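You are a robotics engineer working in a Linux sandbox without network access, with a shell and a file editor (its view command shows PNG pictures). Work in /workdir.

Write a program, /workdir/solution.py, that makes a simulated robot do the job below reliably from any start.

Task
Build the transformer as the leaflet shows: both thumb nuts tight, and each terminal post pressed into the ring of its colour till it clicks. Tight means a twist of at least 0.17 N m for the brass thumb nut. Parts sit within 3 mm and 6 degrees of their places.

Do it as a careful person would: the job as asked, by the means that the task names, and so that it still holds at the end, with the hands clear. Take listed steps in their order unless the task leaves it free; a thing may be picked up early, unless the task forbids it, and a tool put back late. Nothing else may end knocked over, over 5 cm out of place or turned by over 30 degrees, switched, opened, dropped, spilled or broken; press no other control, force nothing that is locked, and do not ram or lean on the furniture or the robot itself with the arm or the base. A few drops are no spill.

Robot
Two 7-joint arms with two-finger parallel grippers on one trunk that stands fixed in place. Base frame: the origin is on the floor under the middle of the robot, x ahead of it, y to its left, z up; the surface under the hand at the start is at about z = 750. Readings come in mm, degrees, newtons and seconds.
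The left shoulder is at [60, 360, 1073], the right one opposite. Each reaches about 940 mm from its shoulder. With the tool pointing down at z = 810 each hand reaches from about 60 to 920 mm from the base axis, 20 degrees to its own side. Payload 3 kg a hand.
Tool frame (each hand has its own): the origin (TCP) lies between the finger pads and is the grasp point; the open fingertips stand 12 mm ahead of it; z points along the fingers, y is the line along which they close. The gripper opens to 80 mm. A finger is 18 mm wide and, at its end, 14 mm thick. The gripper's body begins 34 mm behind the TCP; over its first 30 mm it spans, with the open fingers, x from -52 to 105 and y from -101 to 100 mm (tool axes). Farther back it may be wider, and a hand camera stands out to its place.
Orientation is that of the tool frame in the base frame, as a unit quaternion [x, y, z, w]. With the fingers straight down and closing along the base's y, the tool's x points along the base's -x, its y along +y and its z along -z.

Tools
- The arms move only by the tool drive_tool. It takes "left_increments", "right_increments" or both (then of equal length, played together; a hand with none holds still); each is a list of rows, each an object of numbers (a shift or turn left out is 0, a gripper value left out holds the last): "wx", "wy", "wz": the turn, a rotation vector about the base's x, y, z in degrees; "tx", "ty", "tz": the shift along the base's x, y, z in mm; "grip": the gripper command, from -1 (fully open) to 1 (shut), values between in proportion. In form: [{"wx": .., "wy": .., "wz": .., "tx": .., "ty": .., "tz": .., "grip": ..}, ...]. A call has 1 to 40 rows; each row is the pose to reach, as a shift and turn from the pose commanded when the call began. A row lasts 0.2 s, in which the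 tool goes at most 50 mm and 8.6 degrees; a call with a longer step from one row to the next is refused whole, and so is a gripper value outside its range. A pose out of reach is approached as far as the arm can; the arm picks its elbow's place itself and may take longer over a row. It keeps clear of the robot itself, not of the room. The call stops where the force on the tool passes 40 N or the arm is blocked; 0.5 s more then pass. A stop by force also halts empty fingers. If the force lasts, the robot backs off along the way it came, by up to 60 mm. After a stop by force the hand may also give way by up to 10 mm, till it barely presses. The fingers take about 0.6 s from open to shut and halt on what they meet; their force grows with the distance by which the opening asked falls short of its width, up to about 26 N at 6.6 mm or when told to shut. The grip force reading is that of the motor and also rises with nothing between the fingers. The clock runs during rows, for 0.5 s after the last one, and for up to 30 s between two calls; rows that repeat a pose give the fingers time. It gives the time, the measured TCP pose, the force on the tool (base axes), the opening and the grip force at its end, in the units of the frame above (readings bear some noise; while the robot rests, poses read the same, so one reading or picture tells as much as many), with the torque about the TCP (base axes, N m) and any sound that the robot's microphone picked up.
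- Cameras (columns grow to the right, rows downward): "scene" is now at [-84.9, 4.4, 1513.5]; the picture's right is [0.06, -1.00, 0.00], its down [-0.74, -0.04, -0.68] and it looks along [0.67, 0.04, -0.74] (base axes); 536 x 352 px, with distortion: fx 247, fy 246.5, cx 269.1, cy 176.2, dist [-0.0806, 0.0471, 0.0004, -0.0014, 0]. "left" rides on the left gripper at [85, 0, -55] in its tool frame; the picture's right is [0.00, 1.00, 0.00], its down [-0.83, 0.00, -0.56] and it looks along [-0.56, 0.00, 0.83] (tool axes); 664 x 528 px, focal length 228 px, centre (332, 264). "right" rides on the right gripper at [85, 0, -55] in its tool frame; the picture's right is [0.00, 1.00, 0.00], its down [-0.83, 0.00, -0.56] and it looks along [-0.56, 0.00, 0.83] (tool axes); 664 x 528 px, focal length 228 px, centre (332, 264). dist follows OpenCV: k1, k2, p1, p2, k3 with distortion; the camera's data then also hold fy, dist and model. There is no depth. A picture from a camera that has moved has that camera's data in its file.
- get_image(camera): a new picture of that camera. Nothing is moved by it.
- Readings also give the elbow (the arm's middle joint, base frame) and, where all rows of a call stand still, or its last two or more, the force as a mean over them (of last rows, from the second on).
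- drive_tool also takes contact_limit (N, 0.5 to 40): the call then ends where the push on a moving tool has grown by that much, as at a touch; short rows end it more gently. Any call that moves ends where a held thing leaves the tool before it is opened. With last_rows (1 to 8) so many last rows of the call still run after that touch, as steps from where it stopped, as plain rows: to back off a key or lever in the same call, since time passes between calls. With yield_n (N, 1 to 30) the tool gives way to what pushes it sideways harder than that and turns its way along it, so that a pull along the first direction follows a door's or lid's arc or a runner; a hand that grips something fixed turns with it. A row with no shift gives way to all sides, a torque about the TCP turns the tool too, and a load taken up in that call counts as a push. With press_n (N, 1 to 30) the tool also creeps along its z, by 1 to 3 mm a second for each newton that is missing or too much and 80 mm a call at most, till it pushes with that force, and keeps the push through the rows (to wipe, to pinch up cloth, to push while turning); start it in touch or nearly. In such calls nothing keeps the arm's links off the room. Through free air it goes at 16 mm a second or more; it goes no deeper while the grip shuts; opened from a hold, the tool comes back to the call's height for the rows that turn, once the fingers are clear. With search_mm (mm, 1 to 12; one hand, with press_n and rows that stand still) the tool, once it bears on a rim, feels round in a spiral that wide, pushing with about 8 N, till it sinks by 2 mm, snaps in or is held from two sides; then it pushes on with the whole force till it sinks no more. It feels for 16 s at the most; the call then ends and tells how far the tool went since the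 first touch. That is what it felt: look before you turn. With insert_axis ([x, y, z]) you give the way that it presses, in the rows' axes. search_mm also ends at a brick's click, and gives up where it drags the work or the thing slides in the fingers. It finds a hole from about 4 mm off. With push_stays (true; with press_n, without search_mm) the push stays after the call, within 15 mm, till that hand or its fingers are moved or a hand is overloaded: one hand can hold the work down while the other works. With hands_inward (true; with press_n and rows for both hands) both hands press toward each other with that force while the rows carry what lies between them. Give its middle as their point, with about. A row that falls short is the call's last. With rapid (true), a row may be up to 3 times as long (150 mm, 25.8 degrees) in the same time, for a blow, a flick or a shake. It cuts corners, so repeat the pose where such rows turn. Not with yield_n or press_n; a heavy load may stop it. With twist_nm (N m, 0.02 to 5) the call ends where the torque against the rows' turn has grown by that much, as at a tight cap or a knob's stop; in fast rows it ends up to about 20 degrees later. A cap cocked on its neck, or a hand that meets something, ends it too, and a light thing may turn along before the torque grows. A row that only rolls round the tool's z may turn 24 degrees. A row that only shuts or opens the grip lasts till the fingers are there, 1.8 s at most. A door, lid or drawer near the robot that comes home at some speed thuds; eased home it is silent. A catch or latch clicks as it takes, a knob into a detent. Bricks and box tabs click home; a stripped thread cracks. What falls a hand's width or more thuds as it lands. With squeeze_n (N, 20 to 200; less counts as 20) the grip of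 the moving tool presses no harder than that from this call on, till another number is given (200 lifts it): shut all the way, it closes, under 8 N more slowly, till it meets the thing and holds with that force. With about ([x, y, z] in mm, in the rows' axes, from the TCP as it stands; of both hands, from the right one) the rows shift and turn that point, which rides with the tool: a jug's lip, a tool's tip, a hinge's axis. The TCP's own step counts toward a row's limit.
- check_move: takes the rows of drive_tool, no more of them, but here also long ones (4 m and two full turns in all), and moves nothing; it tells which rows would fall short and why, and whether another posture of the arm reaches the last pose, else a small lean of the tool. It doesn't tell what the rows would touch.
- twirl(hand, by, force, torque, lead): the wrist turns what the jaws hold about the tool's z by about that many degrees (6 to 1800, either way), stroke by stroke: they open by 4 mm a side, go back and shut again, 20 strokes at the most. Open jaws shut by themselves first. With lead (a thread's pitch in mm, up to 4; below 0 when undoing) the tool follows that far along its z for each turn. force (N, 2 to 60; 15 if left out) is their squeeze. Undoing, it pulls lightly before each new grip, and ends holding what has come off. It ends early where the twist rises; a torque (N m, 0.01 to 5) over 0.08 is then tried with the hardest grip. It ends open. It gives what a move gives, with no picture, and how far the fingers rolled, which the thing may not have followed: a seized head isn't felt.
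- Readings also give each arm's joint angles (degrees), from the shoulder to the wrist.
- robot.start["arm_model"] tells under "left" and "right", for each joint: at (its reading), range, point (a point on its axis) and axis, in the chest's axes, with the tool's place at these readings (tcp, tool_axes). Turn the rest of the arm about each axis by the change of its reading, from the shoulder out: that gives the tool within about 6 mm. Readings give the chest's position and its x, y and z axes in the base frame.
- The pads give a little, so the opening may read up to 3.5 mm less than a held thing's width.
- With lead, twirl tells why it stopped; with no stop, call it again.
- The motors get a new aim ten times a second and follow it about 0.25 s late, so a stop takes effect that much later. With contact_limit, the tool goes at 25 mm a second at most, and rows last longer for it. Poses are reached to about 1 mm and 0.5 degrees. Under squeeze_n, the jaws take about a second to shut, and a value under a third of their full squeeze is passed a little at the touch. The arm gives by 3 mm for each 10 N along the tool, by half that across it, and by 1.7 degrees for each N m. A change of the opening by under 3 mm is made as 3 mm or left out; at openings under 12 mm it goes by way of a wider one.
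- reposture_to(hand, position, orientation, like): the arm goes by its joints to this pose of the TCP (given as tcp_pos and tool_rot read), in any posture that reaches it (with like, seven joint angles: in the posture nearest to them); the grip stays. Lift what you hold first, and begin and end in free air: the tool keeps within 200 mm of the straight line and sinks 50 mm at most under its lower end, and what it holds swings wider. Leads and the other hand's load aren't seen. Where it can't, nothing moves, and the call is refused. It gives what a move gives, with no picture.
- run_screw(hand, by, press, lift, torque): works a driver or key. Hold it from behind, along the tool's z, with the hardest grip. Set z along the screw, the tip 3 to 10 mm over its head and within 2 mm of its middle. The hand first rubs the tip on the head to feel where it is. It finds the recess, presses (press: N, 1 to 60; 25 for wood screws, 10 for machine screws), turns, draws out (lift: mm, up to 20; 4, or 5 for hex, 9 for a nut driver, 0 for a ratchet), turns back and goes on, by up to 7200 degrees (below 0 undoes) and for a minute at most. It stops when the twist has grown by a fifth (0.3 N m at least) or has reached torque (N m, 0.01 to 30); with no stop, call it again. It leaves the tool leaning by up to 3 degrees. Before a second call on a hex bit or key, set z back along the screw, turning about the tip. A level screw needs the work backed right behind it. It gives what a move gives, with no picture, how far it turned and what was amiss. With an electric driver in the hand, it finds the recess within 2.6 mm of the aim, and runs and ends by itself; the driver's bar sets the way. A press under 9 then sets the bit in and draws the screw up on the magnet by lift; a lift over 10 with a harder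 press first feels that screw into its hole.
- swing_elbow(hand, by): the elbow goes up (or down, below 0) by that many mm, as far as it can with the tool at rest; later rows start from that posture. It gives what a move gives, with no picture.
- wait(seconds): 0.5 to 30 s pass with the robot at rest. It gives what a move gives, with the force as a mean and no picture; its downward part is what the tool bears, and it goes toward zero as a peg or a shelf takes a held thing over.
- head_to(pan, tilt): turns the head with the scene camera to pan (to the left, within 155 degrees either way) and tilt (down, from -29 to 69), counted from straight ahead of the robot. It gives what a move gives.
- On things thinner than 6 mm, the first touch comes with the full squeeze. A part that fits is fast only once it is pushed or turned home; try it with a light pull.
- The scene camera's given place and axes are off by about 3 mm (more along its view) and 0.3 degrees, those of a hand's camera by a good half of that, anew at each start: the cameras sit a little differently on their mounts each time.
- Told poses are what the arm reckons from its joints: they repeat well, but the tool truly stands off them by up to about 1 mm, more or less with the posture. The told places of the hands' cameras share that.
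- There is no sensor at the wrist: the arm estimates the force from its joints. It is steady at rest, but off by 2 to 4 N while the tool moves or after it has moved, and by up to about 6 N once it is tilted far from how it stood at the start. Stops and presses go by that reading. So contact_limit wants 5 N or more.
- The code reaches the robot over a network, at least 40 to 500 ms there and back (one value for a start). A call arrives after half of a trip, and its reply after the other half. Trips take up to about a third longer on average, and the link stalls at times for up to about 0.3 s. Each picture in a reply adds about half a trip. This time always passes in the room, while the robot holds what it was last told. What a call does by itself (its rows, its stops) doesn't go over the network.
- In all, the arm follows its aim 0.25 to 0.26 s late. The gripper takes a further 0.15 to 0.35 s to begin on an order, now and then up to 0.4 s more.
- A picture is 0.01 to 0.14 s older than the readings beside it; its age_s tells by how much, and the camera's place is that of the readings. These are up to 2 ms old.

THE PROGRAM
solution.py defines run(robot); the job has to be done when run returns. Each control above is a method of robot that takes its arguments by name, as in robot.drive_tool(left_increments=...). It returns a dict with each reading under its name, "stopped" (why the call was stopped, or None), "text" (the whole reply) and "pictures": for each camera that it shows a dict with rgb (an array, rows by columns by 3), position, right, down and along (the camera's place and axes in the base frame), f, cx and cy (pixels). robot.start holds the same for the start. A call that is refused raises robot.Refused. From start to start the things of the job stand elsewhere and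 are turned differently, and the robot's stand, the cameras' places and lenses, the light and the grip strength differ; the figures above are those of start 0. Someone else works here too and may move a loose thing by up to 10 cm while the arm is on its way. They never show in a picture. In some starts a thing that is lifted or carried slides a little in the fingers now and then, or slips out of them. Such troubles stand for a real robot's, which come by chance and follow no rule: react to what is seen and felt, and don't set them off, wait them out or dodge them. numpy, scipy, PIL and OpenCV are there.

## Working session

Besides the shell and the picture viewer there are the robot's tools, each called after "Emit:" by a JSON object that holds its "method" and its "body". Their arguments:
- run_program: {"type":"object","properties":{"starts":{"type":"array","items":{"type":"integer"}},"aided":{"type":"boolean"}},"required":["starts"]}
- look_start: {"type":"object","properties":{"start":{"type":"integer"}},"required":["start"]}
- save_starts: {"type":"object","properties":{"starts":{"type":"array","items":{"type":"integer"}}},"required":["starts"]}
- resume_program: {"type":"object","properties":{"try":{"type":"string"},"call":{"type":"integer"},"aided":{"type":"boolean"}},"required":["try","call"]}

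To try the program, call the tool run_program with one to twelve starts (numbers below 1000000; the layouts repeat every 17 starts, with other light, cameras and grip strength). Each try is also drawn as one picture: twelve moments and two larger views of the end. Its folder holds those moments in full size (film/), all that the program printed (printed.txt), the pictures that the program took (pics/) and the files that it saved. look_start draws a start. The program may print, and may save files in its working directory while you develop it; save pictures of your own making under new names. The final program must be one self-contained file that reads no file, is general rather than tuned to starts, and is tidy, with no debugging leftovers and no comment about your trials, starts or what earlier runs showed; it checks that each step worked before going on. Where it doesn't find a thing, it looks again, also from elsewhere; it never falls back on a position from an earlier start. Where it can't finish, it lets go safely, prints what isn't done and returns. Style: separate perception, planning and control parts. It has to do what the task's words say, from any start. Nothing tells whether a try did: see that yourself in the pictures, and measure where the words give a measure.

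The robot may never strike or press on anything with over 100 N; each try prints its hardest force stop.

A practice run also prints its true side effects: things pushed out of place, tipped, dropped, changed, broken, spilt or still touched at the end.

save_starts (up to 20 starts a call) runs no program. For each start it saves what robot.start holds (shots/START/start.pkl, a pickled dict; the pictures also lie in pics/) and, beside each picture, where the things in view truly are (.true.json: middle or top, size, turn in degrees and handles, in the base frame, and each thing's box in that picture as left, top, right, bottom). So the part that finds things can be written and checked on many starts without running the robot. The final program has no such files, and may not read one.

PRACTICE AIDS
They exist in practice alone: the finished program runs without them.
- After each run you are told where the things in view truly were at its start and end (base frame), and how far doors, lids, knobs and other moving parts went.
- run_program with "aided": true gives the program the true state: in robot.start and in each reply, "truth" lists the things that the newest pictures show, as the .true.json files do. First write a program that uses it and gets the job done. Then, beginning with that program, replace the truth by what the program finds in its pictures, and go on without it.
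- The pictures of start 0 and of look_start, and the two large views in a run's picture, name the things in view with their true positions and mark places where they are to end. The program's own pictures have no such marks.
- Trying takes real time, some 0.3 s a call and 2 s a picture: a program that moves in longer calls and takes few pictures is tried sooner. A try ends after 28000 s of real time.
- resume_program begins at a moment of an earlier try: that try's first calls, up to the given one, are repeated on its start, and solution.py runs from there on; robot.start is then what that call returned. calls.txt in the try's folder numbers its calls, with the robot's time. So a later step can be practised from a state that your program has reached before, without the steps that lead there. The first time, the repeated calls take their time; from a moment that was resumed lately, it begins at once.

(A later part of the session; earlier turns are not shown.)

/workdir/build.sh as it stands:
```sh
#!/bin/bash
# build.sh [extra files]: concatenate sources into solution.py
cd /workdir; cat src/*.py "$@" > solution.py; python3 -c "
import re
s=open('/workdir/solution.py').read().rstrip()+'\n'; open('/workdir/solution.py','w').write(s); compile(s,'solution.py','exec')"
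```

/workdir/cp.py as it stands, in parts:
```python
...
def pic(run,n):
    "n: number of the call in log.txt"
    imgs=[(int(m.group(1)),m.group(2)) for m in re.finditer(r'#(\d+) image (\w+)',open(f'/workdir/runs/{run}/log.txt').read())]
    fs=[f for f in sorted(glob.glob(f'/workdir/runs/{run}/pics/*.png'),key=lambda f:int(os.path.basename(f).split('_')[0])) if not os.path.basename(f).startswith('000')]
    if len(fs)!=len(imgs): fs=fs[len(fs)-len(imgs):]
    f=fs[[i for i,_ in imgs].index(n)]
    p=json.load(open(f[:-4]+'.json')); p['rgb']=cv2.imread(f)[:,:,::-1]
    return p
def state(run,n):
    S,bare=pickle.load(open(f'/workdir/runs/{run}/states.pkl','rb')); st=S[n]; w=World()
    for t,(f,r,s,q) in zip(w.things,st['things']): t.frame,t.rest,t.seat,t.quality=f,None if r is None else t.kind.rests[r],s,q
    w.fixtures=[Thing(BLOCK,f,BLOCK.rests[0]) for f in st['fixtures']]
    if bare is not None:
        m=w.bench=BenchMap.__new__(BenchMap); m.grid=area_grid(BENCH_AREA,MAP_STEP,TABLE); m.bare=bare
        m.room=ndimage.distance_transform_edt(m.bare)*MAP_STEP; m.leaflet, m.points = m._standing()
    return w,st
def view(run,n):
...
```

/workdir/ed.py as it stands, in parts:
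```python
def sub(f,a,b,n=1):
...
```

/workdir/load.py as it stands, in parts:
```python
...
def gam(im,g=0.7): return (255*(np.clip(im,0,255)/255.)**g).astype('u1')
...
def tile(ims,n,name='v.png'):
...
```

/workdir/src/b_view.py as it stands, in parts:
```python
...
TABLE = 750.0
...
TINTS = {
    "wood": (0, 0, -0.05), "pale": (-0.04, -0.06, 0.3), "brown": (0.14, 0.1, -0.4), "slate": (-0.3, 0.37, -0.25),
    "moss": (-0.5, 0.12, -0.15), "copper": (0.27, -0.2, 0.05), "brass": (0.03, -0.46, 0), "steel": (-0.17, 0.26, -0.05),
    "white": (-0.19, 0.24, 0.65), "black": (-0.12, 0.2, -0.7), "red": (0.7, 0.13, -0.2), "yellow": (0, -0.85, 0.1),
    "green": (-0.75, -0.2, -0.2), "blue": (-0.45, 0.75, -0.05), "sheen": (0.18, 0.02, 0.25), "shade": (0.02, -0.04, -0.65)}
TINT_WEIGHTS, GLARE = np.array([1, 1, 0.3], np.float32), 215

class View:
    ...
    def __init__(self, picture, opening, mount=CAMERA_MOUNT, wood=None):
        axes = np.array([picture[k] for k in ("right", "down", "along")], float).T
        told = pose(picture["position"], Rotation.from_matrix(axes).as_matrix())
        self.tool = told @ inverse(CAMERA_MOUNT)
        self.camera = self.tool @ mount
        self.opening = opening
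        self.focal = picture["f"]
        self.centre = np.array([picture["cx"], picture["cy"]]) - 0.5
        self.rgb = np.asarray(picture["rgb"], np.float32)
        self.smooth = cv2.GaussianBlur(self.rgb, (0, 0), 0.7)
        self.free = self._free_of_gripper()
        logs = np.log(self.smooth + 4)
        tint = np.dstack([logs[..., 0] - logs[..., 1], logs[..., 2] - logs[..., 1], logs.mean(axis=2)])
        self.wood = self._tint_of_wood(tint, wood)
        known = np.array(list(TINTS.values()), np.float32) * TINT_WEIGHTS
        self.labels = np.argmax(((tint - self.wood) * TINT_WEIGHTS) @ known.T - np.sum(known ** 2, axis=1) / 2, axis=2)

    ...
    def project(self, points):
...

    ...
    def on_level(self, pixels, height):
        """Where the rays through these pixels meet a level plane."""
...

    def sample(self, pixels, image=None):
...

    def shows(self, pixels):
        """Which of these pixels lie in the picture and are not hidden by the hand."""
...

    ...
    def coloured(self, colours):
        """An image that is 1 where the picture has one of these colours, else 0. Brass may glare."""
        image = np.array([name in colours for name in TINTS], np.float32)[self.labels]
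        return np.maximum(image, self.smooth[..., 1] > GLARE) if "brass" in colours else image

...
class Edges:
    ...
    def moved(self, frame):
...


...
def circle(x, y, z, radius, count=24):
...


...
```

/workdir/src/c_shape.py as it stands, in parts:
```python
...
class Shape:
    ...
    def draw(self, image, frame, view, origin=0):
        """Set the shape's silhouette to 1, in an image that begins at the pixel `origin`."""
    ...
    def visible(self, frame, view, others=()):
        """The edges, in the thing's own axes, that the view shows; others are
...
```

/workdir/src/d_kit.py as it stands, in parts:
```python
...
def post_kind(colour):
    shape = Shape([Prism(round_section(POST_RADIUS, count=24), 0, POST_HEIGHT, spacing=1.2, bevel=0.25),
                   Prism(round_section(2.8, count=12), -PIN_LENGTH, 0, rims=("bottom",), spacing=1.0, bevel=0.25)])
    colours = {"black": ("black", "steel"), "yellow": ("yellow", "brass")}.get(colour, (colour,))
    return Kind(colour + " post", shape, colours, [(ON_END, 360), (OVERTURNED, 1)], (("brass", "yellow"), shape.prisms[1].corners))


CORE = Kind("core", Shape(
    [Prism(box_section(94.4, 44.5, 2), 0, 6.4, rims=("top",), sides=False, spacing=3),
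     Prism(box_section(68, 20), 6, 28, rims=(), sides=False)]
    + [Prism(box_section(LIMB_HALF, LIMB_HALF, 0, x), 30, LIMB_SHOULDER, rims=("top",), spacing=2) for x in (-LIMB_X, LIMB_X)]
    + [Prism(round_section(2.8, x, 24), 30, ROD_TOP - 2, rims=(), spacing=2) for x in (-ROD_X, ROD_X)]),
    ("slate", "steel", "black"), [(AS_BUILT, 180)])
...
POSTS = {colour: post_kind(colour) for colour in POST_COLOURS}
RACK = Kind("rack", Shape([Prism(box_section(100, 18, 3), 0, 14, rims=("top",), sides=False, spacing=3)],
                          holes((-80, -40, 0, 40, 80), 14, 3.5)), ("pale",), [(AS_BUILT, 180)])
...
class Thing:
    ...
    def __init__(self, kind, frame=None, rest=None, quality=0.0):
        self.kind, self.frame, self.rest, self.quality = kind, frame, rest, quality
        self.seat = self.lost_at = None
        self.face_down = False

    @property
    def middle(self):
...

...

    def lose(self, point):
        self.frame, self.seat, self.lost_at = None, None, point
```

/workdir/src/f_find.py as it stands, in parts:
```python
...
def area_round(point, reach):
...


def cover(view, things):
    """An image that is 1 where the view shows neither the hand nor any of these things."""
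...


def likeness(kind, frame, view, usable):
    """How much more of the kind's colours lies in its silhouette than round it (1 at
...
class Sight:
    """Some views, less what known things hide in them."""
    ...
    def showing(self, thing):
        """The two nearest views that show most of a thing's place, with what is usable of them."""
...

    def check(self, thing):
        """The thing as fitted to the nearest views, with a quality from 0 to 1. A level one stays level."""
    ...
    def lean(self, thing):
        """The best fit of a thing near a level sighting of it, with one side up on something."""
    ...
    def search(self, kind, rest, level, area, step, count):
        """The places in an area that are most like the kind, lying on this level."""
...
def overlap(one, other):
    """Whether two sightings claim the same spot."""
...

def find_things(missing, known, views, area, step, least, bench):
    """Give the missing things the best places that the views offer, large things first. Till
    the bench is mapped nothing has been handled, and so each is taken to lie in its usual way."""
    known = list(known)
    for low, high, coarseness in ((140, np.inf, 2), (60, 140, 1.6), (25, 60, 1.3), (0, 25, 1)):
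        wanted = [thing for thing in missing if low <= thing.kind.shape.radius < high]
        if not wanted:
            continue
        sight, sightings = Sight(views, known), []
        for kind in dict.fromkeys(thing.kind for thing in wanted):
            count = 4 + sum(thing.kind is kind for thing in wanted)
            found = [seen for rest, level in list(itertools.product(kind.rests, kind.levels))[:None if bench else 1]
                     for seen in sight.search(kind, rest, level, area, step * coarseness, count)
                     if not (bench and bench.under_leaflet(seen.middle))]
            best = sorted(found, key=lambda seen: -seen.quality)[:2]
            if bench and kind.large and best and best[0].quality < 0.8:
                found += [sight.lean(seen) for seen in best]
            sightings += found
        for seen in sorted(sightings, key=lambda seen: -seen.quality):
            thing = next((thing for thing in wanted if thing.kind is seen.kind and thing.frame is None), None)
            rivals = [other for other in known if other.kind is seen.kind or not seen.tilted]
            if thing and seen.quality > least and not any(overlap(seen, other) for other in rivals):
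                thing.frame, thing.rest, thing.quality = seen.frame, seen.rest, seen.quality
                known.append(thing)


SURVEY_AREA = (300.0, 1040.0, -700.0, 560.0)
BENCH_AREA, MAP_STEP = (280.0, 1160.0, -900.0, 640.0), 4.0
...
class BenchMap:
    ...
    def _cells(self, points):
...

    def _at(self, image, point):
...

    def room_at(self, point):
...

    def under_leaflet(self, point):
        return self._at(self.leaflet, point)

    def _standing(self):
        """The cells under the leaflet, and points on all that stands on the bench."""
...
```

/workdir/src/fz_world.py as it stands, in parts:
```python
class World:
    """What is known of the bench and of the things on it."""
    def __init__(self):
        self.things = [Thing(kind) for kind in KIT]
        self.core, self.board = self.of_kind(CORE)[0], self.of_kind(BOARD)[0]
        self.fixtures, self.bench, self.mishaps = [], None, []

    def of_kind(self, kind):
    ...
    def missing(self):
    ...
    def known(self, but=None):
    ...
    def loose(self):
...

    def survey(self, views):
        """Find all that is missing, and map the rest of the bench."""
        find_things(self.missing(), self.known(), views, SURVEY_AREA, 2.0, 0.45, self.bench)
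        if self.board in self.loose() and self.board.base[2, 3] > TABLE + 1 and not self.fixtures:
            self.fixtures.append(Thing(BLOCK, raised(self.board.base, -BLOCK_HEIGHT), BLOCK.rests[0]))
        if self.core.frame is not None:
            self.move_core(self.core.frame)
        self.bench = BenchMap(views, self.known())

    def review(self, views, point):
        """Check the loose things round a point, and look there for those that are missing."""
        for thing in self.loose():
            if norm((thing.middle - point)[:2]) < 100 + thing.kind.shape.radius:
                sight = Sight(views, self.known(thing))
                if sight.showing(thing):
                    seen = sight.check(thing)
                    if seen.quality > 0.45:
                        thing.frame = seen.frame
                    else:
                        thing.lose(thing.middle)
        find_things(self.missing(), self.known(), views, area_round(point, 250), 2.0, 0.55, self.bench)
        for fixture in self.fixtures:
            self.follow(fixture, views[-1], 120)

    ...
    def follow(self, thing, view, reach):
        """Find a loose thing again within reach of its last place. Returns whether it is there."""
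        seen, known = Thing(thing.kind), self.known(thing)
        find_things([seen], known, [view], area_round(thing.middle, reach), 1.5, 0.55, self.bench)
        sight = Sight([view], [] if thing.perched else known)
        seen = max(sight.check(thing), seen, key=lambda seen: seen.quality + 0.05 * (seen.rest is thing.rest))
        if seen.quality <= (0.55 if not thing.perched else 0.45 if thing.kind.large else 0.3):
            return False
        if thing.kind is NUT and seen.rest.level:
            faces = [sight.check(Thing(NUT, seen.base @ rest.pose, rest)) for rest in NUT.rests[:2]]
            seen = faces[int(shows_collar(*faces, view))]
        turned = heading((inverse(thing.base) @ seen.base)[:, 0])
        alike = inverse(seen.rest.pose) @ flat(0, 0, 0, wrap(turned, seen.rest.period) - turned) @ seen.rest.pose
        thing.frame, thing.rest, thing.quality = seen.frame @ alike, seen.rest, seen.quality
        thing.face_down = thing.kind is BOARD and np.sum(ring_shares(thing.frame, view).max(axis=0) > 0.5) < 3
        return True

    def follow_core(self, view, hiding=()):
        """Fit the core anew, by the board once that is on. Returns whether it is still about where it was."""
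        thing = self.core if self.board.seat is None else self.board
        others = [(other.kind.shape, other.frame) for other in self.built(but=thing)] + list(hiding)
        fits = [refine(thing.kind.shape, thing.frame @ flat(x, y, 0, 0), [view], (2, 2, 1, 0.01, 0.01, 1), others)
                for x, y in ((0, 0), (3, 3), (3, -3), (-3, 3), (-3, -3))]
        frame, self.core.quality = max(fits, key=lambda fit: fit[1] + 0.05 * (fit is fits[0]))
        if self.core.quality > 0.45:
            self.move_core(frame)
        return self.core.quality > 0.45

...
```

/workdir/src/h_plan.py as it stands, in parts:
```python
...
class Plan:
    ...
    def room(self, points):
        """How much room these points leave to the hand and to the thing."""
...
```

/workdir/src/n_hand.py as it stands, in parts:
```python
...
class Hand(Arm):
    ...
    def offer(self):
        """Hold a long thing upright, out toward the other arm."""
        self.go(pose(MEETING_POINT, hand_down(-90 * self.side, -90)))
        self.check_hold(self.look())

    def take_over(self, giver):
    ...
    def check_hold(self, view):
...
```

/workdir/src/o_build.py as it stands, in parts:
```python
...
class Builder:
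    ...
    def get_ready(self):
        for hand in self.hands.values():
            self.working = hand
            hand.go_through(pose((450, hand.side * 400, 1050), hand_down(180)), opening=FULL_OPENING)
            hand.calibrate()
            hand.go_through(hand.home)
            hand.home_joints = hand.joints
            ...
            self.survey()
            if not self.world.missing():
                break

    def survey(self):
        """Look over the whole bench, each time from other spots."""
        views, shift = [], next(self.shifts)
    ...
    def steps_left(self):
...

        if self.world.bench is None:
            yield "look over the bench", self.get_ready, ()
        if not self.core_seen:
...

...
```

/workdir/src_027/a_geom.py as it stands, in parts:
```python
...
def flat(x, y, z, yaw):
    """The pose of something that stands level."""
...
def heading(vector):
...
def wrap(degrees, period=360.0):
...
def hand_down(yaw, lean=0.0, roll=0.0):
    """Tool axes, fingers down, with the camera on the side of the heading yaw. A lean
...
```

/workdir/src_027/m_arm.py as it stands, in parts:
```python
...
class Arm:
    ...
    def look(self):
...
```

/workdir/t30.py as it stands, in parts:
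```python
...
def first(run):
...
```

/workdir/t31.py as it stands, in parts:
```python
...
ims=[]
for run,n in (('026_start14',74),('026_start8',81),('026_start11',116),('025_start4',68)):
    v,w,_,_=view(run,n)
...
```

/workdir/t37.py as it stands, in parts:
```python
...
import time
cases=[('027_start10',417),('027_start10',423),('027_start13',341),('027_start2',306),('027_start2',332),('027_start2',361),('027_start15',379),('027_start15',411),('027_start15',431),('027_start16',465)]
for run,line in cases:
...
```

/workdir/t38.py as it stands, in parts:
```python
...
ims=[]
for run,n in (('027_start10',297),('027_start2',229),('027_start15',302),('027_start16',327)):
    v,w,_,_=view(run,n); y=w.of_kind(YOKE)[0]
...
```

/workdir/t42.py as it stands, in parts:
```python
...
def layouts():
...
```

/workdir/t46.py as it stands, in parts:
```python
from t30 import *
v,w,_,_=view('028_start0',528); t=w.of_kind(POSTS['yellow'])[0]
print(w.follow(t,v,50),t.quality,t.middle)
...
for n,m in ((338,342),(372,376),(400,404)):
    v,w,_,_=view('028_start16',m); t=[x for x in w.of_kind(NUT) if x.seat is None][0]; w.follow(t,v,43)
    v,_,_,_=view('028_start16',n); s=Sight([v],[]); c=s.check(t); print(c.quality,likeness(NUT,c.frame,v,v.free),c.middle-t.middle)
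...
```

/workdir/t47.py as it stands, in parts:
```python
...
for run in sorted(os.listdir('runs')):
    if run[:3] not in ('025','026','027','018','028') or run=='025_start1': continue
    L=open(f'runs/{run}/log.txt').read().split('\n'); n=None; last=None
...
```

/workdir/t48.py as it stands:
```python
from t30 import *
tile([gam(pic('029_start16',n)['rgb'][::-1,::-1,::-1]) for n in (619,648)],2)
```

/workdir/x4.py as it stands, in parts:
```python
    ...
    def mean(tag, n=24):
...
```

```bash
cd /workdir && cat load.py; grep -n -E "#61[0-9]|#62[0-6]|review|follow black" runs/029_start16/log.txt | cut -c1-220 | head -40; cat > t49.py <<'E'
from cp import *
v,w,held,hold=view('029_start16',619)
print(v.eye, [t.kind.name for t in w.missing()])
p=v.project(np.array([555,-190,755.]))
print(p)
x,y=p.astype(int)
c=cv2.resize(gam(v.rgb[y-50:y+50,x-50:x+50,::-1].astype(np.uint8)),None,fx=6,fy=6,interpolation=cv2.INTER_CUBIC)
lab=v.labels[y-50:y+50,x-50:x+50]
pal=np.random.default_rng(1).integers(0,255,(20,3)).astype(np.uint8)
names=list(TINTS); print({n:tuple(pal[i][::-1]) for i,n in enumerate(names) if (lab==i).sum()>5}, {n:(lab==i).sum() for i,n in enumerate(names) if (lab==i).sum()>5})
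cv2.imwrite('v.png',np.hstack([c,cv2.resize(pal[lab],None,fx=6,fy=6,interpolation=cv2.INTER_NEAREST)]))
k=POSTS['black']; s=Sight([v],w.known())
for r in k.rests:
    for seen in s.search(k,r,TABLE,area_round((568,-181),250),2.0,5): print(k.rests.index(r), seen.middle.round(), round(seen.quality,2))
E
OMP_NUM_THREADS=1 python3 t49.py
```

```text
import glob,pickle,json,sys
for _f in sorted(glob.glob('/workdir/src/*.py')): exec(compile(open(_f).read(),_f,'exec'))
np.set_printoptions(precision=2,suppress=True,linewidth=160)
def gam(im,g=0.7): return (255*(np.clip(im,0,255)/255.)**g).astype('u1')
def draw(view,edges_list,z=4,pad=15,size=None):
    P=[view.project(e.points) for e in edges_list]; A=np.vstack(P)
    lo=np.maximum(np.floor(A.min(0)-pad),0).astype(int); hi=np.minimum(np.ceil(A.max(0)+pad),[664,528]).astype(int)
    if (hi-lo).min()<5: lo=np.array([0,0]);hi=np.array([664,528])
    if size: z=size/max(hi-lo)
    im=gam(cv2.resize(view.rgb[lo[1]:hi[1],lo[0]:hi[0],::-1],None,fx=z,fy=z,interpolation=cv2.INTER_CUBIC))
    for p,c in zip(P,[(255,0,255),(255,255,0),(0,255,0),(0,0,255)]*9):
        for q in p: cv2.circle(im,tuple(np.clip(np.round(((q-lo+.5)*z-.5)*16),-1e6,1e6).astype(int)),18,c,-1,shift=4)
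    return im[::-1,::-1]
def tile(ims,n,name='v.png'):
    h=max(i.shape[0] for i in ims); w=max(i.shape[1] for i in ims)
    out=np.zeros((h*((len(ims)+n-1)//n),w*n,3),'u1')
    for k,i in enumerate(ims): out[k//n*h:k//n*h+i.shape[0],k%n*w:k%n*w+i.shape[1]]=i
    cv2.imwrite(name,out)
def shots(run):
    return [(c,o['tag'],o['pictures'][c],o['read'][c+'_opening'],o) for c,o in pickle.load(open(f'runs/{run}/shots.pkl','rb'))]
50: review missing ['rack'] 
54: review missing ['rack'] 
58: review missing ['rack'] 
209: follow black post 50 True q0.81 [ 624.  -397.9  750. ] 140.3 rest0
211:  #610 t1358 r 6r {'contact_limit': 14.0} [ 622.  -396.1  766.4] F [-0.2 -2.2  1.1] op 28.6 
213:  #611 t1358 r 1r  [ 622.  -396.1  766.4] F [-0.3 -2.2  0.9] op 13.6 
215:  #613 t1361 r 21r  [ 568.2 -180.7  809.6] F [-1.6 -0.8  0.1] op 0.0 STOP stopped in row 9 (right hand): the held thing left the tool
218:  #614 t1362 r 1r  [ 568.  -180.6  809.6] F [-1.3 -0.5 -0.7] op 0.0 
219:  #615 t1363 r 1r  [ 568.  -180.6  809.6] F [-1.4 -0.5 -0.6] op 28.0 
220:  #616 t1365 r 6r  [ 567.7 -180.1  864.9] F [-0.5 -0.9 -1. ] op 28.0 
221:  #618 t1370 r 19r  [ 507.7 -215.7  959.5] F [ 0.9  0.1 -0.9] op 79.8 
222:  #619 image right
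224: review missing ['rack', 'black post'] 
225:  #621 t1374 r 6r  [ 578.1 -105.3  960. ] F [-0.2 -0.9 -0.3] op 79.8 
226:  #622 image right
228: review missing ['rack', 'black post'] 
229:  #624 t1377 r 8r  [ 578.2 -325.4  960.1] F [ 0.3 -0.2  0.8] op 79.8 
230:  #625 image right
232: review missing ['rack', 'black post'] 
233:ADVANCE after #625 the black post
257: follow black post 50 False q0.59 [ 798.6 -605.4  750. ] -3.1 rest0
258: follow black post 220 False q0.59 [ 798.6 -605.4  750. ] -3.1 rest0
267: review missing ['black post'] 
271: review missing ['black post'] 
275: review missing ['black post'] 
300: follow black post 50 False q0.52 [ 809.8 -664.   750. ] -5.8 rest0
301: follow black post 220 False q0.52 [ 809.8 -664.   750. ] -5.8 rest0
310: review missing ['black post'] 
314: review missing ['black post'] 
318: review missing ['black post'] 
343: review missing ['black post'] 
347: review missing ['black post'] 
351: review missing ['black post'] 
361: review missing ['black post'] 
365: review missing ['black post'] 
369: review missing ['black post'] 
394: follow black post 50 False q0.46 [ 812.2 -549.6  750. ] -7.8 rest0
395: follow black post 220 False q0.46 [ 812.2 -549.6  750. ] -7.8 rest0
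405: review missing ['black post'] 
409: review missing ['black post'] 
[ 421.48 -215.66 1016.08] ['rack', 'black post']
[350.84 234.88]
{'wood': (np.uint8(192), np.uint8(130), np.uint8(120)), 'brass': (np.uint8(220), np.uint8(7), np.uint8(21)), 'black': (np.uint8(77), np.uint8(31), np.uint8(201)), 'shade': (np.uint8(250), np.uint8(29), np.uint8(123))} {'wood': np.int64(9701), 'brass': np.int64(16), 'black': np.int64(20), 'shade': np.int64(256)}
```

View /workdir/v.png

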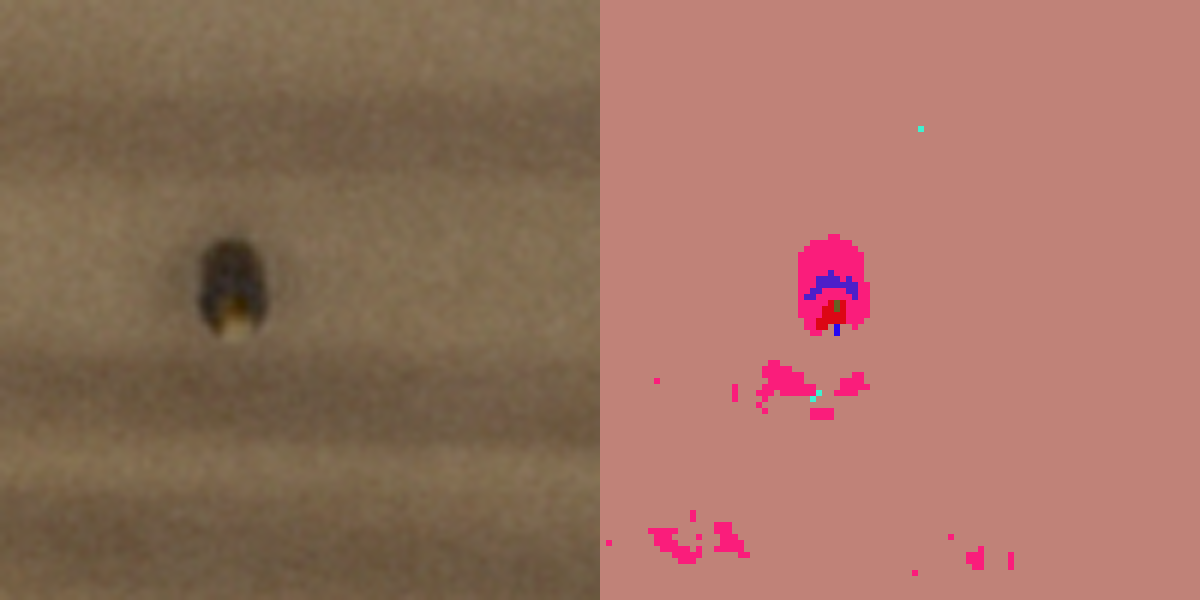

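```bash
cd /workdir && cat > t50.py <<'E'
from cp import *
def tint(v):
    logs = np.log(v.smooth + 4)
    return np.dstack([logs[..., 0] - logs[..., 1], logs[..., 2] - logs[..., 1], logs.mean(axis=2)])-v.wood
v,w,held,hold=view('029_start16',619)
t=tint(v); print(t[226:240:2,339]); print('wood',v.wood)
# distribution of brightness of shade-labelled pixels, and of the black post's body, in other runs
import re
for run in ['029_start16','028_start0','028_start16','027_start13','027_start2','026_start8','026_start14','025_start3','025_start4','025_start1']:
    try: log=open(f'runs/{run}/log.txt').read()
    except Exception: continue
    ns=[int(m.group(1)) for m in re.finditer(r'#(\d+) image',log)]
    sh=[];bl=[]
    for n in ns[::6]:
        try: v,w,held,hold=view(run,n)
        except Exception as e: continue
        t=tint(v); us=cover(v,w.known())*(v.nearness>0.3)
        b=w.of_kind(POSTS['black'])[0]
        if w.bench is not None:
            rows,cols=np.indices(us.shape); P=v.on_level(np.dstack([cols,rows]),TABLE)
            cell=np.clip(w.bench._cells(P).astype(int),0,np.array(w.bench.room.shape[::-1])-1)
            us=us*(w.bench.room[cell[...,1],cell[...,0]]>30)
        sh.append(t[(us>0)&(v.labels==list(TINTS).index('shade'))][:,2])
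        if b.frame is not None and b.seat is None and b is not held:
            px=v.project(b.middle[None])
            if v.shows(px)[0] and norm(v.eye-b.middle)<400 and v.sample(px,cover(v,w.known(b)))[0]>0.9: bl.append(v.sample(px,t.astype('f4'))[0])
    sh=np.concatenate(sh); print(run,'shade',len(sh),np.percentile(sh,[1,5,25,50]) if len(sh) else '', 'black',np.array(bl).round(2).tolist()[:4])
E
OMP_NUM_THREADS=1 python3 t50.py
```

```text
[[ 0.06 -0.08 -1.13]
 [ 0.04  0.05 -1.19]
 [-0.03  0.1  -1.2 ]
 [ 0.02 -0.01 -1.17]
 [ 0.18 -0.78 -1.35]
 [ 0.18 -0.59 -0.8 ]
 [ 0.03 -0.21 -0.13]]
wood [ 0.23 -0.35  4.32]
029_start16 shade 40062 [-1.63 -1.06 -0.61 -0.48] black [[-0.1599999964237213, 0.23999999463558197, -0.949999988079071], [-0.1899999976158142, 0.30000001192092896, -0.8399999737739563], [-0.15000000596046448, 0.1899999976158142, 0.20000000298023224], [-0.15000000596046448, 0.23000000417232513, 0.18000000715255737]]
028_start0 shade 47028 [-0.87 -0.67 -0.48 -0.41] black [[-0.20999999344348907, 0.30000001192092896, -0.47999998927116394]]
028_start16 shade 50460 [-1.06 -0.83 -0.57 -0.47] black []
027_start13 shade 92021 [-1.59 -1.03 -0.63 -0.49] black [[-0.11999999731779099, 0.2199999988079071, -0.6299999952316284], [-0.10999999940395355, 0.23999999463558197, -0.7300000190734863]]
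027_start2 shade 156100 [-1.19 -0.85 -0.53 -0.44] black [[-0.20000000298023224, 0.3100000023841858, 0.019999999552965164], [-0.17000000178813934, 0.3100000023841858, -0.029999999329447746], [-0.10999999940395355, 0.27000001072883606, -0.6399999856948853], [-0.14000000059604645, 0.25, -0.699999988079071]]
026_start8 shade 74415 [-1.57 -1.06 -0.57 -0.45] black [[-0.09000000357627869, 0.25, -0.7900000214576721], [-0.12999999523162842, 0.3100000023841858, -0.8500000238418579], [-0.12999999523162842, 0.27000001072883606, -0.7300000190734863], [-0.10000000149011612, 0.2800000011920929, -0.9100000262260437]]
026_start14 shade 20036 [-1.67 -0.87 -0.54 -0.44] black [[-0.11999999731779099, 0.2199999988079071, -0.6499999761581421], [-0.15000000596046448, 0.23999999463558197, -0.800000011920929]]
025_start3 shade 55330 [-1.04 -0.77 -0.52 -0.44] black [[-0.1899999976158142, 0.33000001311302185, -0.3400000035762787], [-0.20000000298023224, 0.3400000035762787, -0.36000001430511475], [-0.18000000715255737, 0.3100000023841858, -0.3199999928474426], [-0.18000000715255737, 0.3100000023841858, -0.5400000214576721]]
025_start4 shade 55471 [-1.17 -0.69 -0.51 -0.43] black []
025_start1 shade 118883 [-1.17 -0.88 -0.59 -0.45] black [[-0.1899999976158142, 0.30000001192092896, 0.11999999731779099], [-0.1899999976158142, 0.3100000023841858, 0.07000000029802322], [-0.1899999976158142, 0.30000001192092896, 0.14000000059604645], [-0.20000000298023224, 0.3100000023841858, 0.10999999940395355]]
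```

```bash
cd /workdir && cat > t51.py <<'E'
from cp import *
w,st=state('027_start16',min(k for k in pickle.load(open('runs/027_start16/states.pkl','rb'))[0] if k>40))
print([w.bench.room_at(np.array(p)) for p in ((798.6,-605.4),(809.8,-664),(812.2,-549.6))])
im=cv2.cvtColor(w.bench.bare.astype('u1')*200,cv2.COLOR_GRAY2BGR)
for p in ((798.6,-605.4),(809.8,-664),(812.2,-549.6)): cv2.circle(im,tuple(w.bench._cells(p).astype(int)),1,(0,0,255),-1)
for t in w.known(): cv2.circle(im,tuple(w.bench._cells(t.middle).astype(int)),2,(255,0,0),-1)
im=cv2.resize(im.transpose(1,0,2)[::-1,::-1],None,fx=2,fy=2,interpolation=cv2.INTER_NEAREST)
n=[int(m.group(1)) for m in re.finditer(r'#(\d+) image',open('runs/029_start16/log.txt').read())]
n=[k for k in n if k>625][8]
tile([im,gam(pic('029_start16',n)['rgb'][::-1,::-1,::-1])],2)
E
OMP_NUM_THREADS=1 python3 t51.py
```

```text
[np.float64(0.0), np.float64(0.0), np.float64(0.0)]
```

View /workdir/v.png

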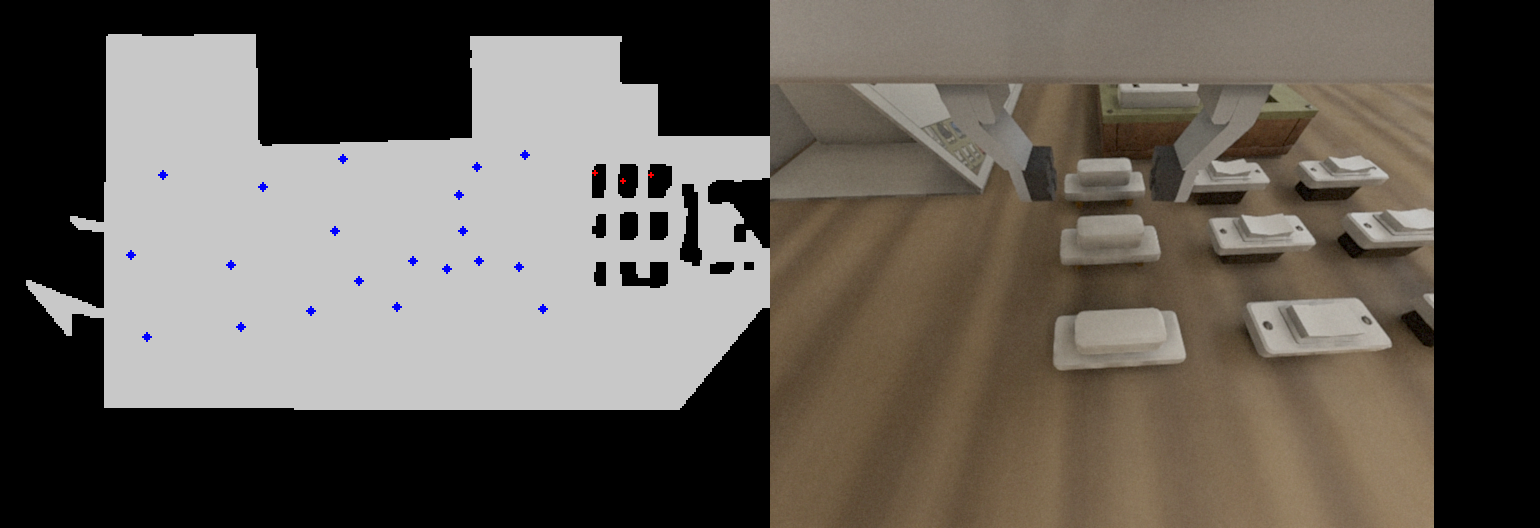

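```bash
cd /workdir && cp -r src src_029 && cat > e1.py <<'E'
from ed import *
# dark sides of the black post
sub('b','''TINT_WEIGHTS, GLARE = np.array([1, 1, 0.3], np.float32), 215''','''TINT_WEIGHTS, GLARE, DARK = np.array([1, 1, 0.3], np.float32), 215, -0.9''')
sub('b','''        known = np.array(list(TINTS.values()), np.float32) * TINT_WEIGHTS
''','''        self.extremes = {"brass": self.smooth[..., 1] > GLARE, "dark": tint[..., 2] - self.wood[2] < DARK}
        known = np.array(list(TINTS.values()), np.float32) * TINT_WEIGHTS
''')
sub('b','''        return np.maximum(image, self.smooth[..., 1] > GLARE) if "brass" in colours else image''',
'''        return functools.reduce(np.maximum, (self.extremes[name] for name in colours if name in self.extremes), image)''')
sub('d','''{"black": ("black", "steel"),''','''{"black": ("black", "steel", "dark"),''')
# remembering where a thing was lost
sub('d','''        self.face_down = False
''','''        self.face_down, self.false_spots = False, []
''')
sub('d','''    def lose(self, point):
        self.frame, self.seat, self.lost_at = None, None, point
''','''    def lose(self, point):
        """If it was not seen from close by since it was last lost, this place was a false lead."""
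        if self.lost_at is None:
            self.lost_at = point
        else:
            self.false_spots.append(point)
        self.frame = self.seat = None
''')
s=open('src/f_find.py').read(); i=s.index('def find_things'); j=s.index('SURVEY_AREA =')
open('src/f_find.py','w').write(s[:i]+s[j:])
sub('fz','''        self.fixtures, self.bench, self.mishaps = [], None, []
''','''        self.fixtures, self.mishaps = [], []
        self.bench = self.first_map = None
''')
sub('fz','''    def survey(self, views):
        """Find all that is missing, and map the rest of the bench."""
        find_things(self.missing(), self.known(), views, SURVEY_AREA, 2.0, 0.45, self.bench)
''','''    def trust(self, seen):
        """The quality of a sighting, less where other things stand or one like it has proved false."""
        spots = [spot for thing in self.of_kind(seen.kind) for spot in thing.false_spots]
        doubt = 0.1 * sum(norm((spot - seen.middle)[:2]) < 20 for spot in spots)
        return seen.quality - doubt - (self.first_map.doubt_at(seen.middle) if self.first_map else 0)

    def find(self, missing, known, views, area, step, least):
        """Give the missing things the best places that the views offer, large things first. Till
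        the bench is mapped nothing has been handled, and so each is taken to lie in its usual way."""
        for low, high, coarseness in ((140, np.inf, 2), (60, 140, 1.6), (25, 60, 1.3), (0, 25, 1)):
            wanted = [thing for thing in missing if low <= thing.kind.shape.radius < high]
            if not wanted:
                continue
            sight, sightings = Sight(views, known), []
            for kind in dict.fromkeys(thing.kind for thing in wanted):
                count = 4 + sum(thing.kind is kind for thing in wanted)
                ways = list(itertools.product(kind.rests, kind.levels))[:None if self.first_map else 1]
                found = [seen for way in ways for seen in sight.search(kind, *way, area, step * coarseness, count)]
                best = sorted(found, key=self.trust)[-2:]
                if self.first_map and kind.large and best and self.trust(best[-1]) < 0.8:
                    found += [sight.lean(seen) for seen in best]
                sightings += found
            for seen in sorted(sightings, key=self.trust, reverse=True):
                thing = next((thing for thing in wanted if thing.kind is seen.kind and thing.frame is None), None)
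                rivals = [other for other in known if other.kind is seen.kind or not seen.tilted]
                if thing and self.trust(seen) > least and not any(overlap(seen, other) for other in rivals):
                    thing.frame, thing.rest, thing.quality = seen.frame, seen.rest, seen.quality
                    known = known + [thing]

    def survey(self, views):
        """Find all that is missing, and map the rest of the bench."""
        self.find(self.missing(), self.known(), views, SURVEY_AREA, 2.0, 0.45)
''')
sub('fz','''        for thing in self.loose():
            if norm((thing.middle - point)[:2]) < 100 + thing.kind.shape.radius:
''','''        racks = [thing for thing in self.loose() if thing.kind is RACK]
        for thing in self.loose():
            if thing not in racks and norm((thing.middle - point)[:2]) < 100 + thing.kind.shape.radius:
''')
sub('fz','''        find_things(self.missing(), self.known(), views, area_round(point, 250), 2.0, 0.55, self.bench)
        for fixture in self.fixtures:
''','''        self.find(self.missing(), self.known(), views, area_round(point, 250), 2.0, 0.55)
        for fixture in self.fixtures + racks:
''')
sub('fz','''        find_things([seen], known, [view], area_round(thing.middle, reach), 1.5, 0.55, self.bench)''','''        self.find([seen], known, [view], area_round(thing.middle, reach), 1.5, 0.55)''')
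sub('fz','''        thing.frame, thing.rest, thing.quality = seen.frame @ alike, seen.rest, seen.quality
''','''        thing.frame, thing.rest, thing.quality, thing.lost_at = seen.frame @ alike, seen.rest, seen.quality, None
''')
sub('f','''    def under_leaflet(self, point):
        return self._at(self.leaflet, point)
''','''    def doubt_at(self, point):
        """How much less a sighting counts at a point, since something else stands there."""
        return 1.0 if self._at(self.leaflet, point) else 0.25 * (self.room_at(point) == 0)
''')
sub('o','''            if not self.world.missing():
                break

    def survey(self):''','''            if not self.world.missing():
                break
        self.world.first_map = self.world.bench

    def survey(self):''')
sub('o','''        if self.world.bench is None:
            yield "look over''','''        if self.world.first_map is None:
            yield "look over''')
sub('n','''hand_down(-90 * self.side, -90)))
        self.check_hold(self.look())
''','''hand_down(-90 * self.side, -90)))
''')
sub('cp.py','m.leaflet, m.points = m._standing()','m.leaflet, m.points = m._standing(); w.first_map=m')
sub('dev.py','m.leaflet, m.points = m._standing()','m.leaflet, m.points = m._standing(); w.first_map = m')
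E
python3 e1.py && python3 lint.py; cat t35.py; OMP_NUM_THREADS=1 python3 t49.py; grep -l find_things *.py
```

```text
undefined set()
unused names set()
unused attrs set()
foreign attrs ['T', 'accumulate', 'all', 'any', 'append', 'argmax', 'as_euler', 'as_matrix', 'as_quat', 'as_rotvec', 'astype', 'check_move', 'drive_tool', 'fromkeys', 'get', 'get_image', 'group', 'insert', 'inv', 'items', 'join', 'max', 'mean', 'min', 'query', 'ravel', 'reposture_to', 'reshape', 'solve', 'start', 'sum', 'swing_elbow', 'tolist', 'values']
long lines 0 lines 2286
"survey regression: redo the first survey of runs and compare with the logged state"
from cp import *
import time
Q=collections.defaultdict(list)
for run in sys.argv[1:]:
    S,_=pickle.load(open(f'runs/{run}/states.pkl','rb')); ns=sorted(k for k in S if k>0)[2:10]
    views=[view(run,n)[0] for n in ns]; old=state(run,max(k for k in S if k<0))[0]
    w=World(); w.survey(views)
    bad=[t.kind.name for t in w.things if t.frame is None or min(norm(o.middle-t.middle) for o in old.of_kind(t.kind) if o.frame is not None)>3]
    for t in w.things: Q[t.kind.name].append(t.quality)
    print(run,bad,len(w.bench.points),len(old.bench.points),flush=True)
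print({k:(round(min(v),2),round(np.mean(v),2)) for k,v in Q.items()})
[ 421.48 -215.66 1016.08] ['rack', 'black post']
[350.84 234.88]
{'wood': (np.uint8(192), np.uint8(130), np.uint8(120)), 'brass': (np.uint8(220), np.uint8(7), np.uint8(21)), 'black': (np.uint8(77), np.uint8(31), np.uint8(201)), 'shade': (np.uint8(250), np.uint8(29), np.uint8(123))} {'wood': np.int64(9701), 'brass': np.int64(16), 'black': np.int64(20), 'shade': np.int64(256)}
0 [ 546. -207.  757.] 0.47
1 [ 548. -206.  760.] 0.63
e1.py
solution.py
t10.py
t32.py
```

```bash
cd /workdir && cat t42.py; cat > t52.py <<'E'
from cp import *
vs=[view('029_start16',n)[0] for n in (619,622,625)]
for k in (1,2,3):
    w=view('029_start16',619)[1]; w.review(vs[:k],np.array([568,-181,800.])); b=w.of_kind(POSTS['black'])[0]; print(k,b.frame is not None and (b.middle,b.kind.rests.index(b.rest),b.quality))
ns=[int(m.group(1)) for m in re.finditer(r'#(\d+) image',open('runs/029_start16/log.txt').read())]
vs=[view('029_start16',n)[0] for n in [k for k in ns if k>625][:8]]
w=view('029_start16',619)[1]; w.survey(vs); b=w.of_kind(POSTS['black'])[0]; print('survey',b.frame is not None and (b.middle,b.kind.rests.index(b.rest),b.quality))
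E
OMP_NUM_THREADS=1 python3 t52.py; R=$(python3 -c "
from t42 import *
l=layouts(); print(' '.join(l.values() if isinstance(l,dict) else l))" 2>/dev/null | tail -1); echo $R
```

```text
from t30 import *
def layouts():
    out={}
    for r in sorted(os.listdir('runs')):
        if os.path.exists(f'runs/{r}/states.pkl') and r[:3]>='015':
            try:
                w=state(r,first(r))[0]
                if not w.missing() and len(w.built())==1: out[int(r.split('start')[1])%17]=r
            except Exception as e: pass
    return out
if __name__=='__main__':
    L=layouts(); print(L)
    P=collections.defaultdict(list); G=[]
    for k,r in L.items():
        w=state(r,first(r))[0]
        for t in w.things: P[t.kind.name.split()[-1]].append(np.r_[t.middle[:2],(t.middle-w.core.middle)[:2]])
        G.append(min(KDTree(surfaces([a])[:,:2]).query(surfaces([b])[:,:2])[0].min() for a,b in itertools.combinations(w.things,2) if RACK not in (a.kind,b.kind) or BOARD not in (a.kind,b.kind)))
    np.set_printoptions(precision=0)
    for k,v in P.items(): v=np.array(v); print(k,len(v),'min',v.min(0),'max',v.max(0))
    print(np.array(G))
    v=np.array(P['post']+P['nut']+P['sleeve']); print(v[(v[:,2]>50)&(v[:,3]>-170)])
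1 (array([ 547.83, -206.23,  760.  ]), 1, np.float64(0.6300687029754523))
2 (array([ 547.54, -206.39,  760.  ]), 1, np.float64(0.6417471414883517))
3 (array([ 547.54, -206.39,  760.  ]), 1, np.float64(0.6417471414883517))
survey (array([ 547.97, -206.71,  760.  ]), 1, np.float64(0.6659025283841218))
028_start0 027_start2 015_start5 015_start9 025_start1 018_start12 026_start14 025_start3 018_start6 018_start7 027_start10 025_start4 027_start11 026_start8 027_start13 027_start15 028_start16
```

```bash
cd /workdir && (OMP_NUM_THREADS=1 python3 t35.py 028_start0 027_start2 015_start5 015_start9 025_start1 018_start12 026_start14 025_start3 > a.txt 2>&1 &  OMP_NUM_THREADS=1 python3 t35.py 018_start6 018_start7 027_start10 025_start4 027_start11 026_start8 027_start13 027_start15 028_start16 > b.txt 2>&1; wait); cat a.txt b.txt | cut -c1-420 | sed 's/np.float64//g'; ./build.sh dev.py
```

```text
028_start0 [] 8510 8003
027_start2 [] 9114 9114
015_start5 [] 7858 9223
015_start9 [] 9203 9815
025_start1 [] 5981 8553
018_start12 [] 7559 7870
026_start14 [] 7412 8723
025_start3 [] 5258 6158
{'core': ((0.46), (0.77)), 'board': (0.81, (0.84)), 'yoke': ((0.59), (0.78)), 'rack': (0.77, (0.86)), 'taped coil': ((0.82), (0.9)), 'copper coil': (0.82, (0.86)), 'spacer': (0.75, (0.84)), 'sleeve': (0.7, (0.82)), 'nut': ((0.78), (0.85)), 'black post': ((0.66), (0.72))
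018_start6 [] 7749 7919
018_start7 [] 7984 9416
027_start10 [] 8289 8289
025_start4 [] 6227 7010
027_start11 [] 7821 8304
026_start8 [] 9091 8486
027_start13 [] 7812 7812
027_start15 [] 8131 8131
028_start16 [] 8562 8562
{'core': (0.71, (0.81)), 'board': (0.81, (0.86)), 'yoke': ((0.77), (0.85)), 'rack': (0.71, (0.86)), 'taped coil': (0.85, (0.89)), 'copper coil': ((0.79), (0.86)), 'spacer': ((0.74), (0.85)), 'sleeve': (0.65, (0.82)), 'nut': ((0.71), (0.83)), 'black post': ((0.73), (0.75
```

```bash
cd /workdir && cat > t53.py <<'E'
from cp import *
for run in sys.argv[1:]:
    S,_=pickle.load(open(f'runs/{run}/states.pkl','rb')); ns=sorted(k for k in S if k>0)[2:10]
    views=[view(run,n)[0] for n in ns]
    w=World(); s=Sight(views); f=sorted(s.search(CORE,CORE.rests[0],TABLE,SURVEY_AREA,3.2,5),key=lambda t:-t.quality)
    t=f[0]; print(run,[round(t.quality,2) for t in f],t.middle,[np.round(likeness(CORE,t.frame,*p),2) for p in s.showing(t)], [np.round(p[0].eye) for p in s.showing(t)])
    if t.quality<0.55: tile([draw(p[0],[CORE.shape.visible(t.frame,p[0]).moved(t.frame)],size=600) for p in s.showing(t)],2)
E
OMP_NUM_THREADS=1 python3 t53.py 028_start0 027_start2 015_start5 015_start9 025_start1 018_start12 026_start14 025_start3 | sed 's/array//g'
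```

```text
028_start0 [np.float64(0.85), np.float64(0.19), 0.12, 0.1] [647.93  70.29 753.2 ] [([0.93, 1.  ]), ([0.92, 0.74])] [([ 654.,  111., 1033.]), ([ 658., -163., 1030.])]
027_start2 [np.float64(0.66), 0.25, np.float64(0.21), 0.21, 0.18] [646.12  16.49 753.2 ] [([0.87, 0.98]), ([0.69, 0.93])] [([ 653.,  111., 1034.]), ([ 653., -162., 1036.])]
015_start5 [0.83, 0.19, 0.18, 0.14] [692.69 -34.25 753.2 ] [([0.92, 1.  ]), ([0.9 , 0.98])] [([ 653., -159., 1037.]), ([ 656.,  111., 1031.])]
015_start9 [np.float64(0.65), 0.28, 0.18, 0.17] [646.82 -28.17 753.2 ] [([0.76, 0.95]), ([0.85, 0.95])] [([ 656., -160., 1032.]), ([ 655.,  109., 1034.])]
025_start1 [0.81, np.float64(0.24), np.float64(0.07)] [747.53  70.11 753.2 ] [([0.9, 1. ]), ([0.9 , 0.95])] [([ 654.,  109., 1033.]), ([ 656., -161., 1034.])]
018_start12 [0.83, 0.25, np.float64(0.2), np.float64(0.16), np.float64(0.09)] [ 652.88 -146.27  753.2 ] [([0.9, 1. ]), ([0.78, 1.  ])] [([ 654., -161., 1034.]), ([ 414., -160., 1034.])]
026_start14 [0.88, 0.23, 0.22, np.float64(0.19)] [533.36  55.47 753.2 ] [([0.94, 1.  ]), ([0.9, 1. ])] [([ 415.,  112., 1031.]), ([ 415., -162., 1035.])]
025_start3 [np.float64(0.83), np.float64(0.21), np.float64(0.18), 0.17] [743.75 -93.12 753.2 ] [([0.95, 1.  ]), ([0.93, 0.97])] [([ 652., -159., 1036.]), ([ 656.,  108., 1031.])]
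```

```bash
cd /workdir && cat > t53.py <<'E'
from cp import *
for run in sys.argv[1:]:
    S,_=pickle.load(open(f'runs/{run}/states.pkl','rb')); ns=sorted(k for k in S if k>0)[2:10]
    views=[view(run,n)[0] for n in ns]; true=state(run,max(k for k in S if k<0))[0].core.frame
    w=World(); s=Sight(views); t=max(s.search(CORE,CORE.rests[0],TABLE,SURVEY_AREA,4,5),key=lambda t:t.quality)
    out=[]
    for k in range(4):
        out.append(f'{t.quality:.2f} {t.frame[:2,3]-true[:2,3]} {wrap(heading(t.frame[:,0])-heading(true[:,0]),180):.1f}'); t=s.check(t)
    print(run,' | '.join(out))
E
OMP_NUM_THREADS=1 python3 t53.py 028_start0 027_start2 015_start5 015_start9 025_start1 018_start12 026_start14 025_start3 | sed 's/array//g'
```

```text
028_start0 0.85 [ 0.49 -0.27] 0.1 | 0.84 [ 0.49 -0.27] 0.1 | 0.84 [ 0.49 -0.25] 0.1 | 0.84 [ 0.49 -0.27] 0.1
027_start2 0.46 [1.61 0.11] 1.7 | 0.47 [2.03 0.03] 2.0 | 0.48 [2.1  0.06] 2.1 | 0.48 [2.09 0.01] 2.1
015_start5 0.83 [-0.18  1.1 ] -0.0 | 0.83 [-0.19  1.1 ] -0.0 | 0.83 [-0.19  1.11] -0.0 | 0.83 [-0.19  1.1 ] -0.0
015_start9 0.65 [0.27 1.21] 0.3 | 0.65 [0.28 1.25] 0.3 | 0.64 [0.25 1.26] 0.3 | 0.64 [0.25 1.27] 0.3
025_start1 0.81 [-0.19 -0.86] 0.3 | 0.81 [-0.18 -0.86] 0.3 | 0.81 [-0.18 -0.86] 0.3 | 0.81 [-0.18 -0.86] 0.3
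018_start12 0.83 [0.35 0.31] 0.1 | 0.83 [0.35 0.3 ] 0.1 | 0.84 [0.35 0.31] 0.1 | 0.83 [0.35 0.3 ] 0.1
026_start14 0.88 [-0.55  0.12] -0.0 | 0.89 [-0.55  0.12] -0.0 | 0.89 [-0.55  0.12] -0.0 | 0.89 [-0.55  0.12] -0.0
025_start3 0.82 [0.06 0.52] -0.0 | 0.82 [0.06 0.52] -0.0 | 0.83 [0.06 0.51] -0.0 | 0.83 [0.06 0.51] -0.0
```

```bash
cd /workdir && cat > t54.py <<'E'
from cp import *
run='027_start2'
S,_=pickle.load(open(f'runs/{run}/states.pkl','rb')); ns=sorted(k for k in S if k>0)[2:10]
views=[view(run,n)[0] for n in ns]; true=state(run,max(k for k in S if k<0))[0].core.frame
w=World(); s=Sight(views); t=max(s.search(CORE,CORE.rests[0],TABLE,SURVEY_AREA,4,5),key=lambda t:t.quality)
tile([draw(p[0],[CORE.shape.visible(t.frame,p[0]).moved(t.frame)],size=640) for p in s.showing(t)],2)
E
OMP_NUM_THREADS=1 python3 t54.py; grep " core " runs/027_start2/log.txt | head -12
```

```text
SURVEY core q0.46 missing []
 core True q0.80 [646.4  16.7 750. ] -97.4
 core True q0.81 [646.4  16.7 750. ] -97.4
 core True q0.81 [646.4  16.7 750. ] -97.4
 core True q0.81 [646.4  16.7 750. ] -97.4
 core True q0.83 [645.4  16.6 750. ] -97.4
 core True q0.78 [645.6  15.4 750. ] -97.4
 core True q0.80 [645.8  16.5 750. ] -97.4
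 core True q0.77 [645.7  15.2 750. ] -97.3
 core True q0.79 [645.4  16.4 750. ] -97.4
 core True q0.74 [645.9  15.2 750. ] -97.3
 core True q0.74 [645.5  16.4 750. ] -97.4
```

View /workdir/v.png

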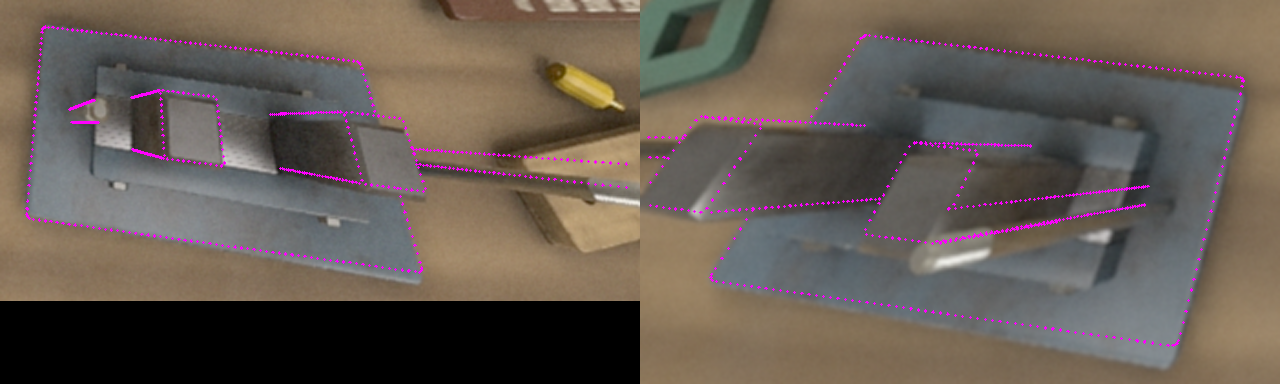

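```bash
cd /workdir && python3 - <<'E'
from ed import *
sub('fz','''thing.frame @ flat(x, y, 0, 0), [view], (2, 2, 1, 0.01, 0.01, 1), others)
                for x, y in ((0, 0), (3, 3), (3, -3), (-3, 3), (-3, -3))]''','''thing.frame @ flat(x, y, 0, yaw), [view], (2, 2, 1, 0.01, 0.01, 1), others)
                for x, y, yaw in ((0, 0, 0), (3, 3, 0), (3, -3, 0), (-3, 3, 0), (-3, -3, 0), (0, 0, -2), (0, 0, 2))]''')
E
./build.sh dev.py; ls runs/028_start16; ls runs | tail -30 | tr '\n' ' '
```

```text
calls.txt
film
film.png
log.txt
pics
printed.txt
solution.py
states.pkl
017_start0 018_start1 018_start12 018_start14 018_start3 018_start6 018_start7 019_start5 020_start5 021_start16 022_start5 023_start5 024_start0 025_start1 025_start10 025_start3 025_start4 026_start10 026_start11 026_start14 026_start8 027_start10 027_start11 027_start13 027_start15 027_start16 027_start2 028_start0 028_start16 029_start16 
```

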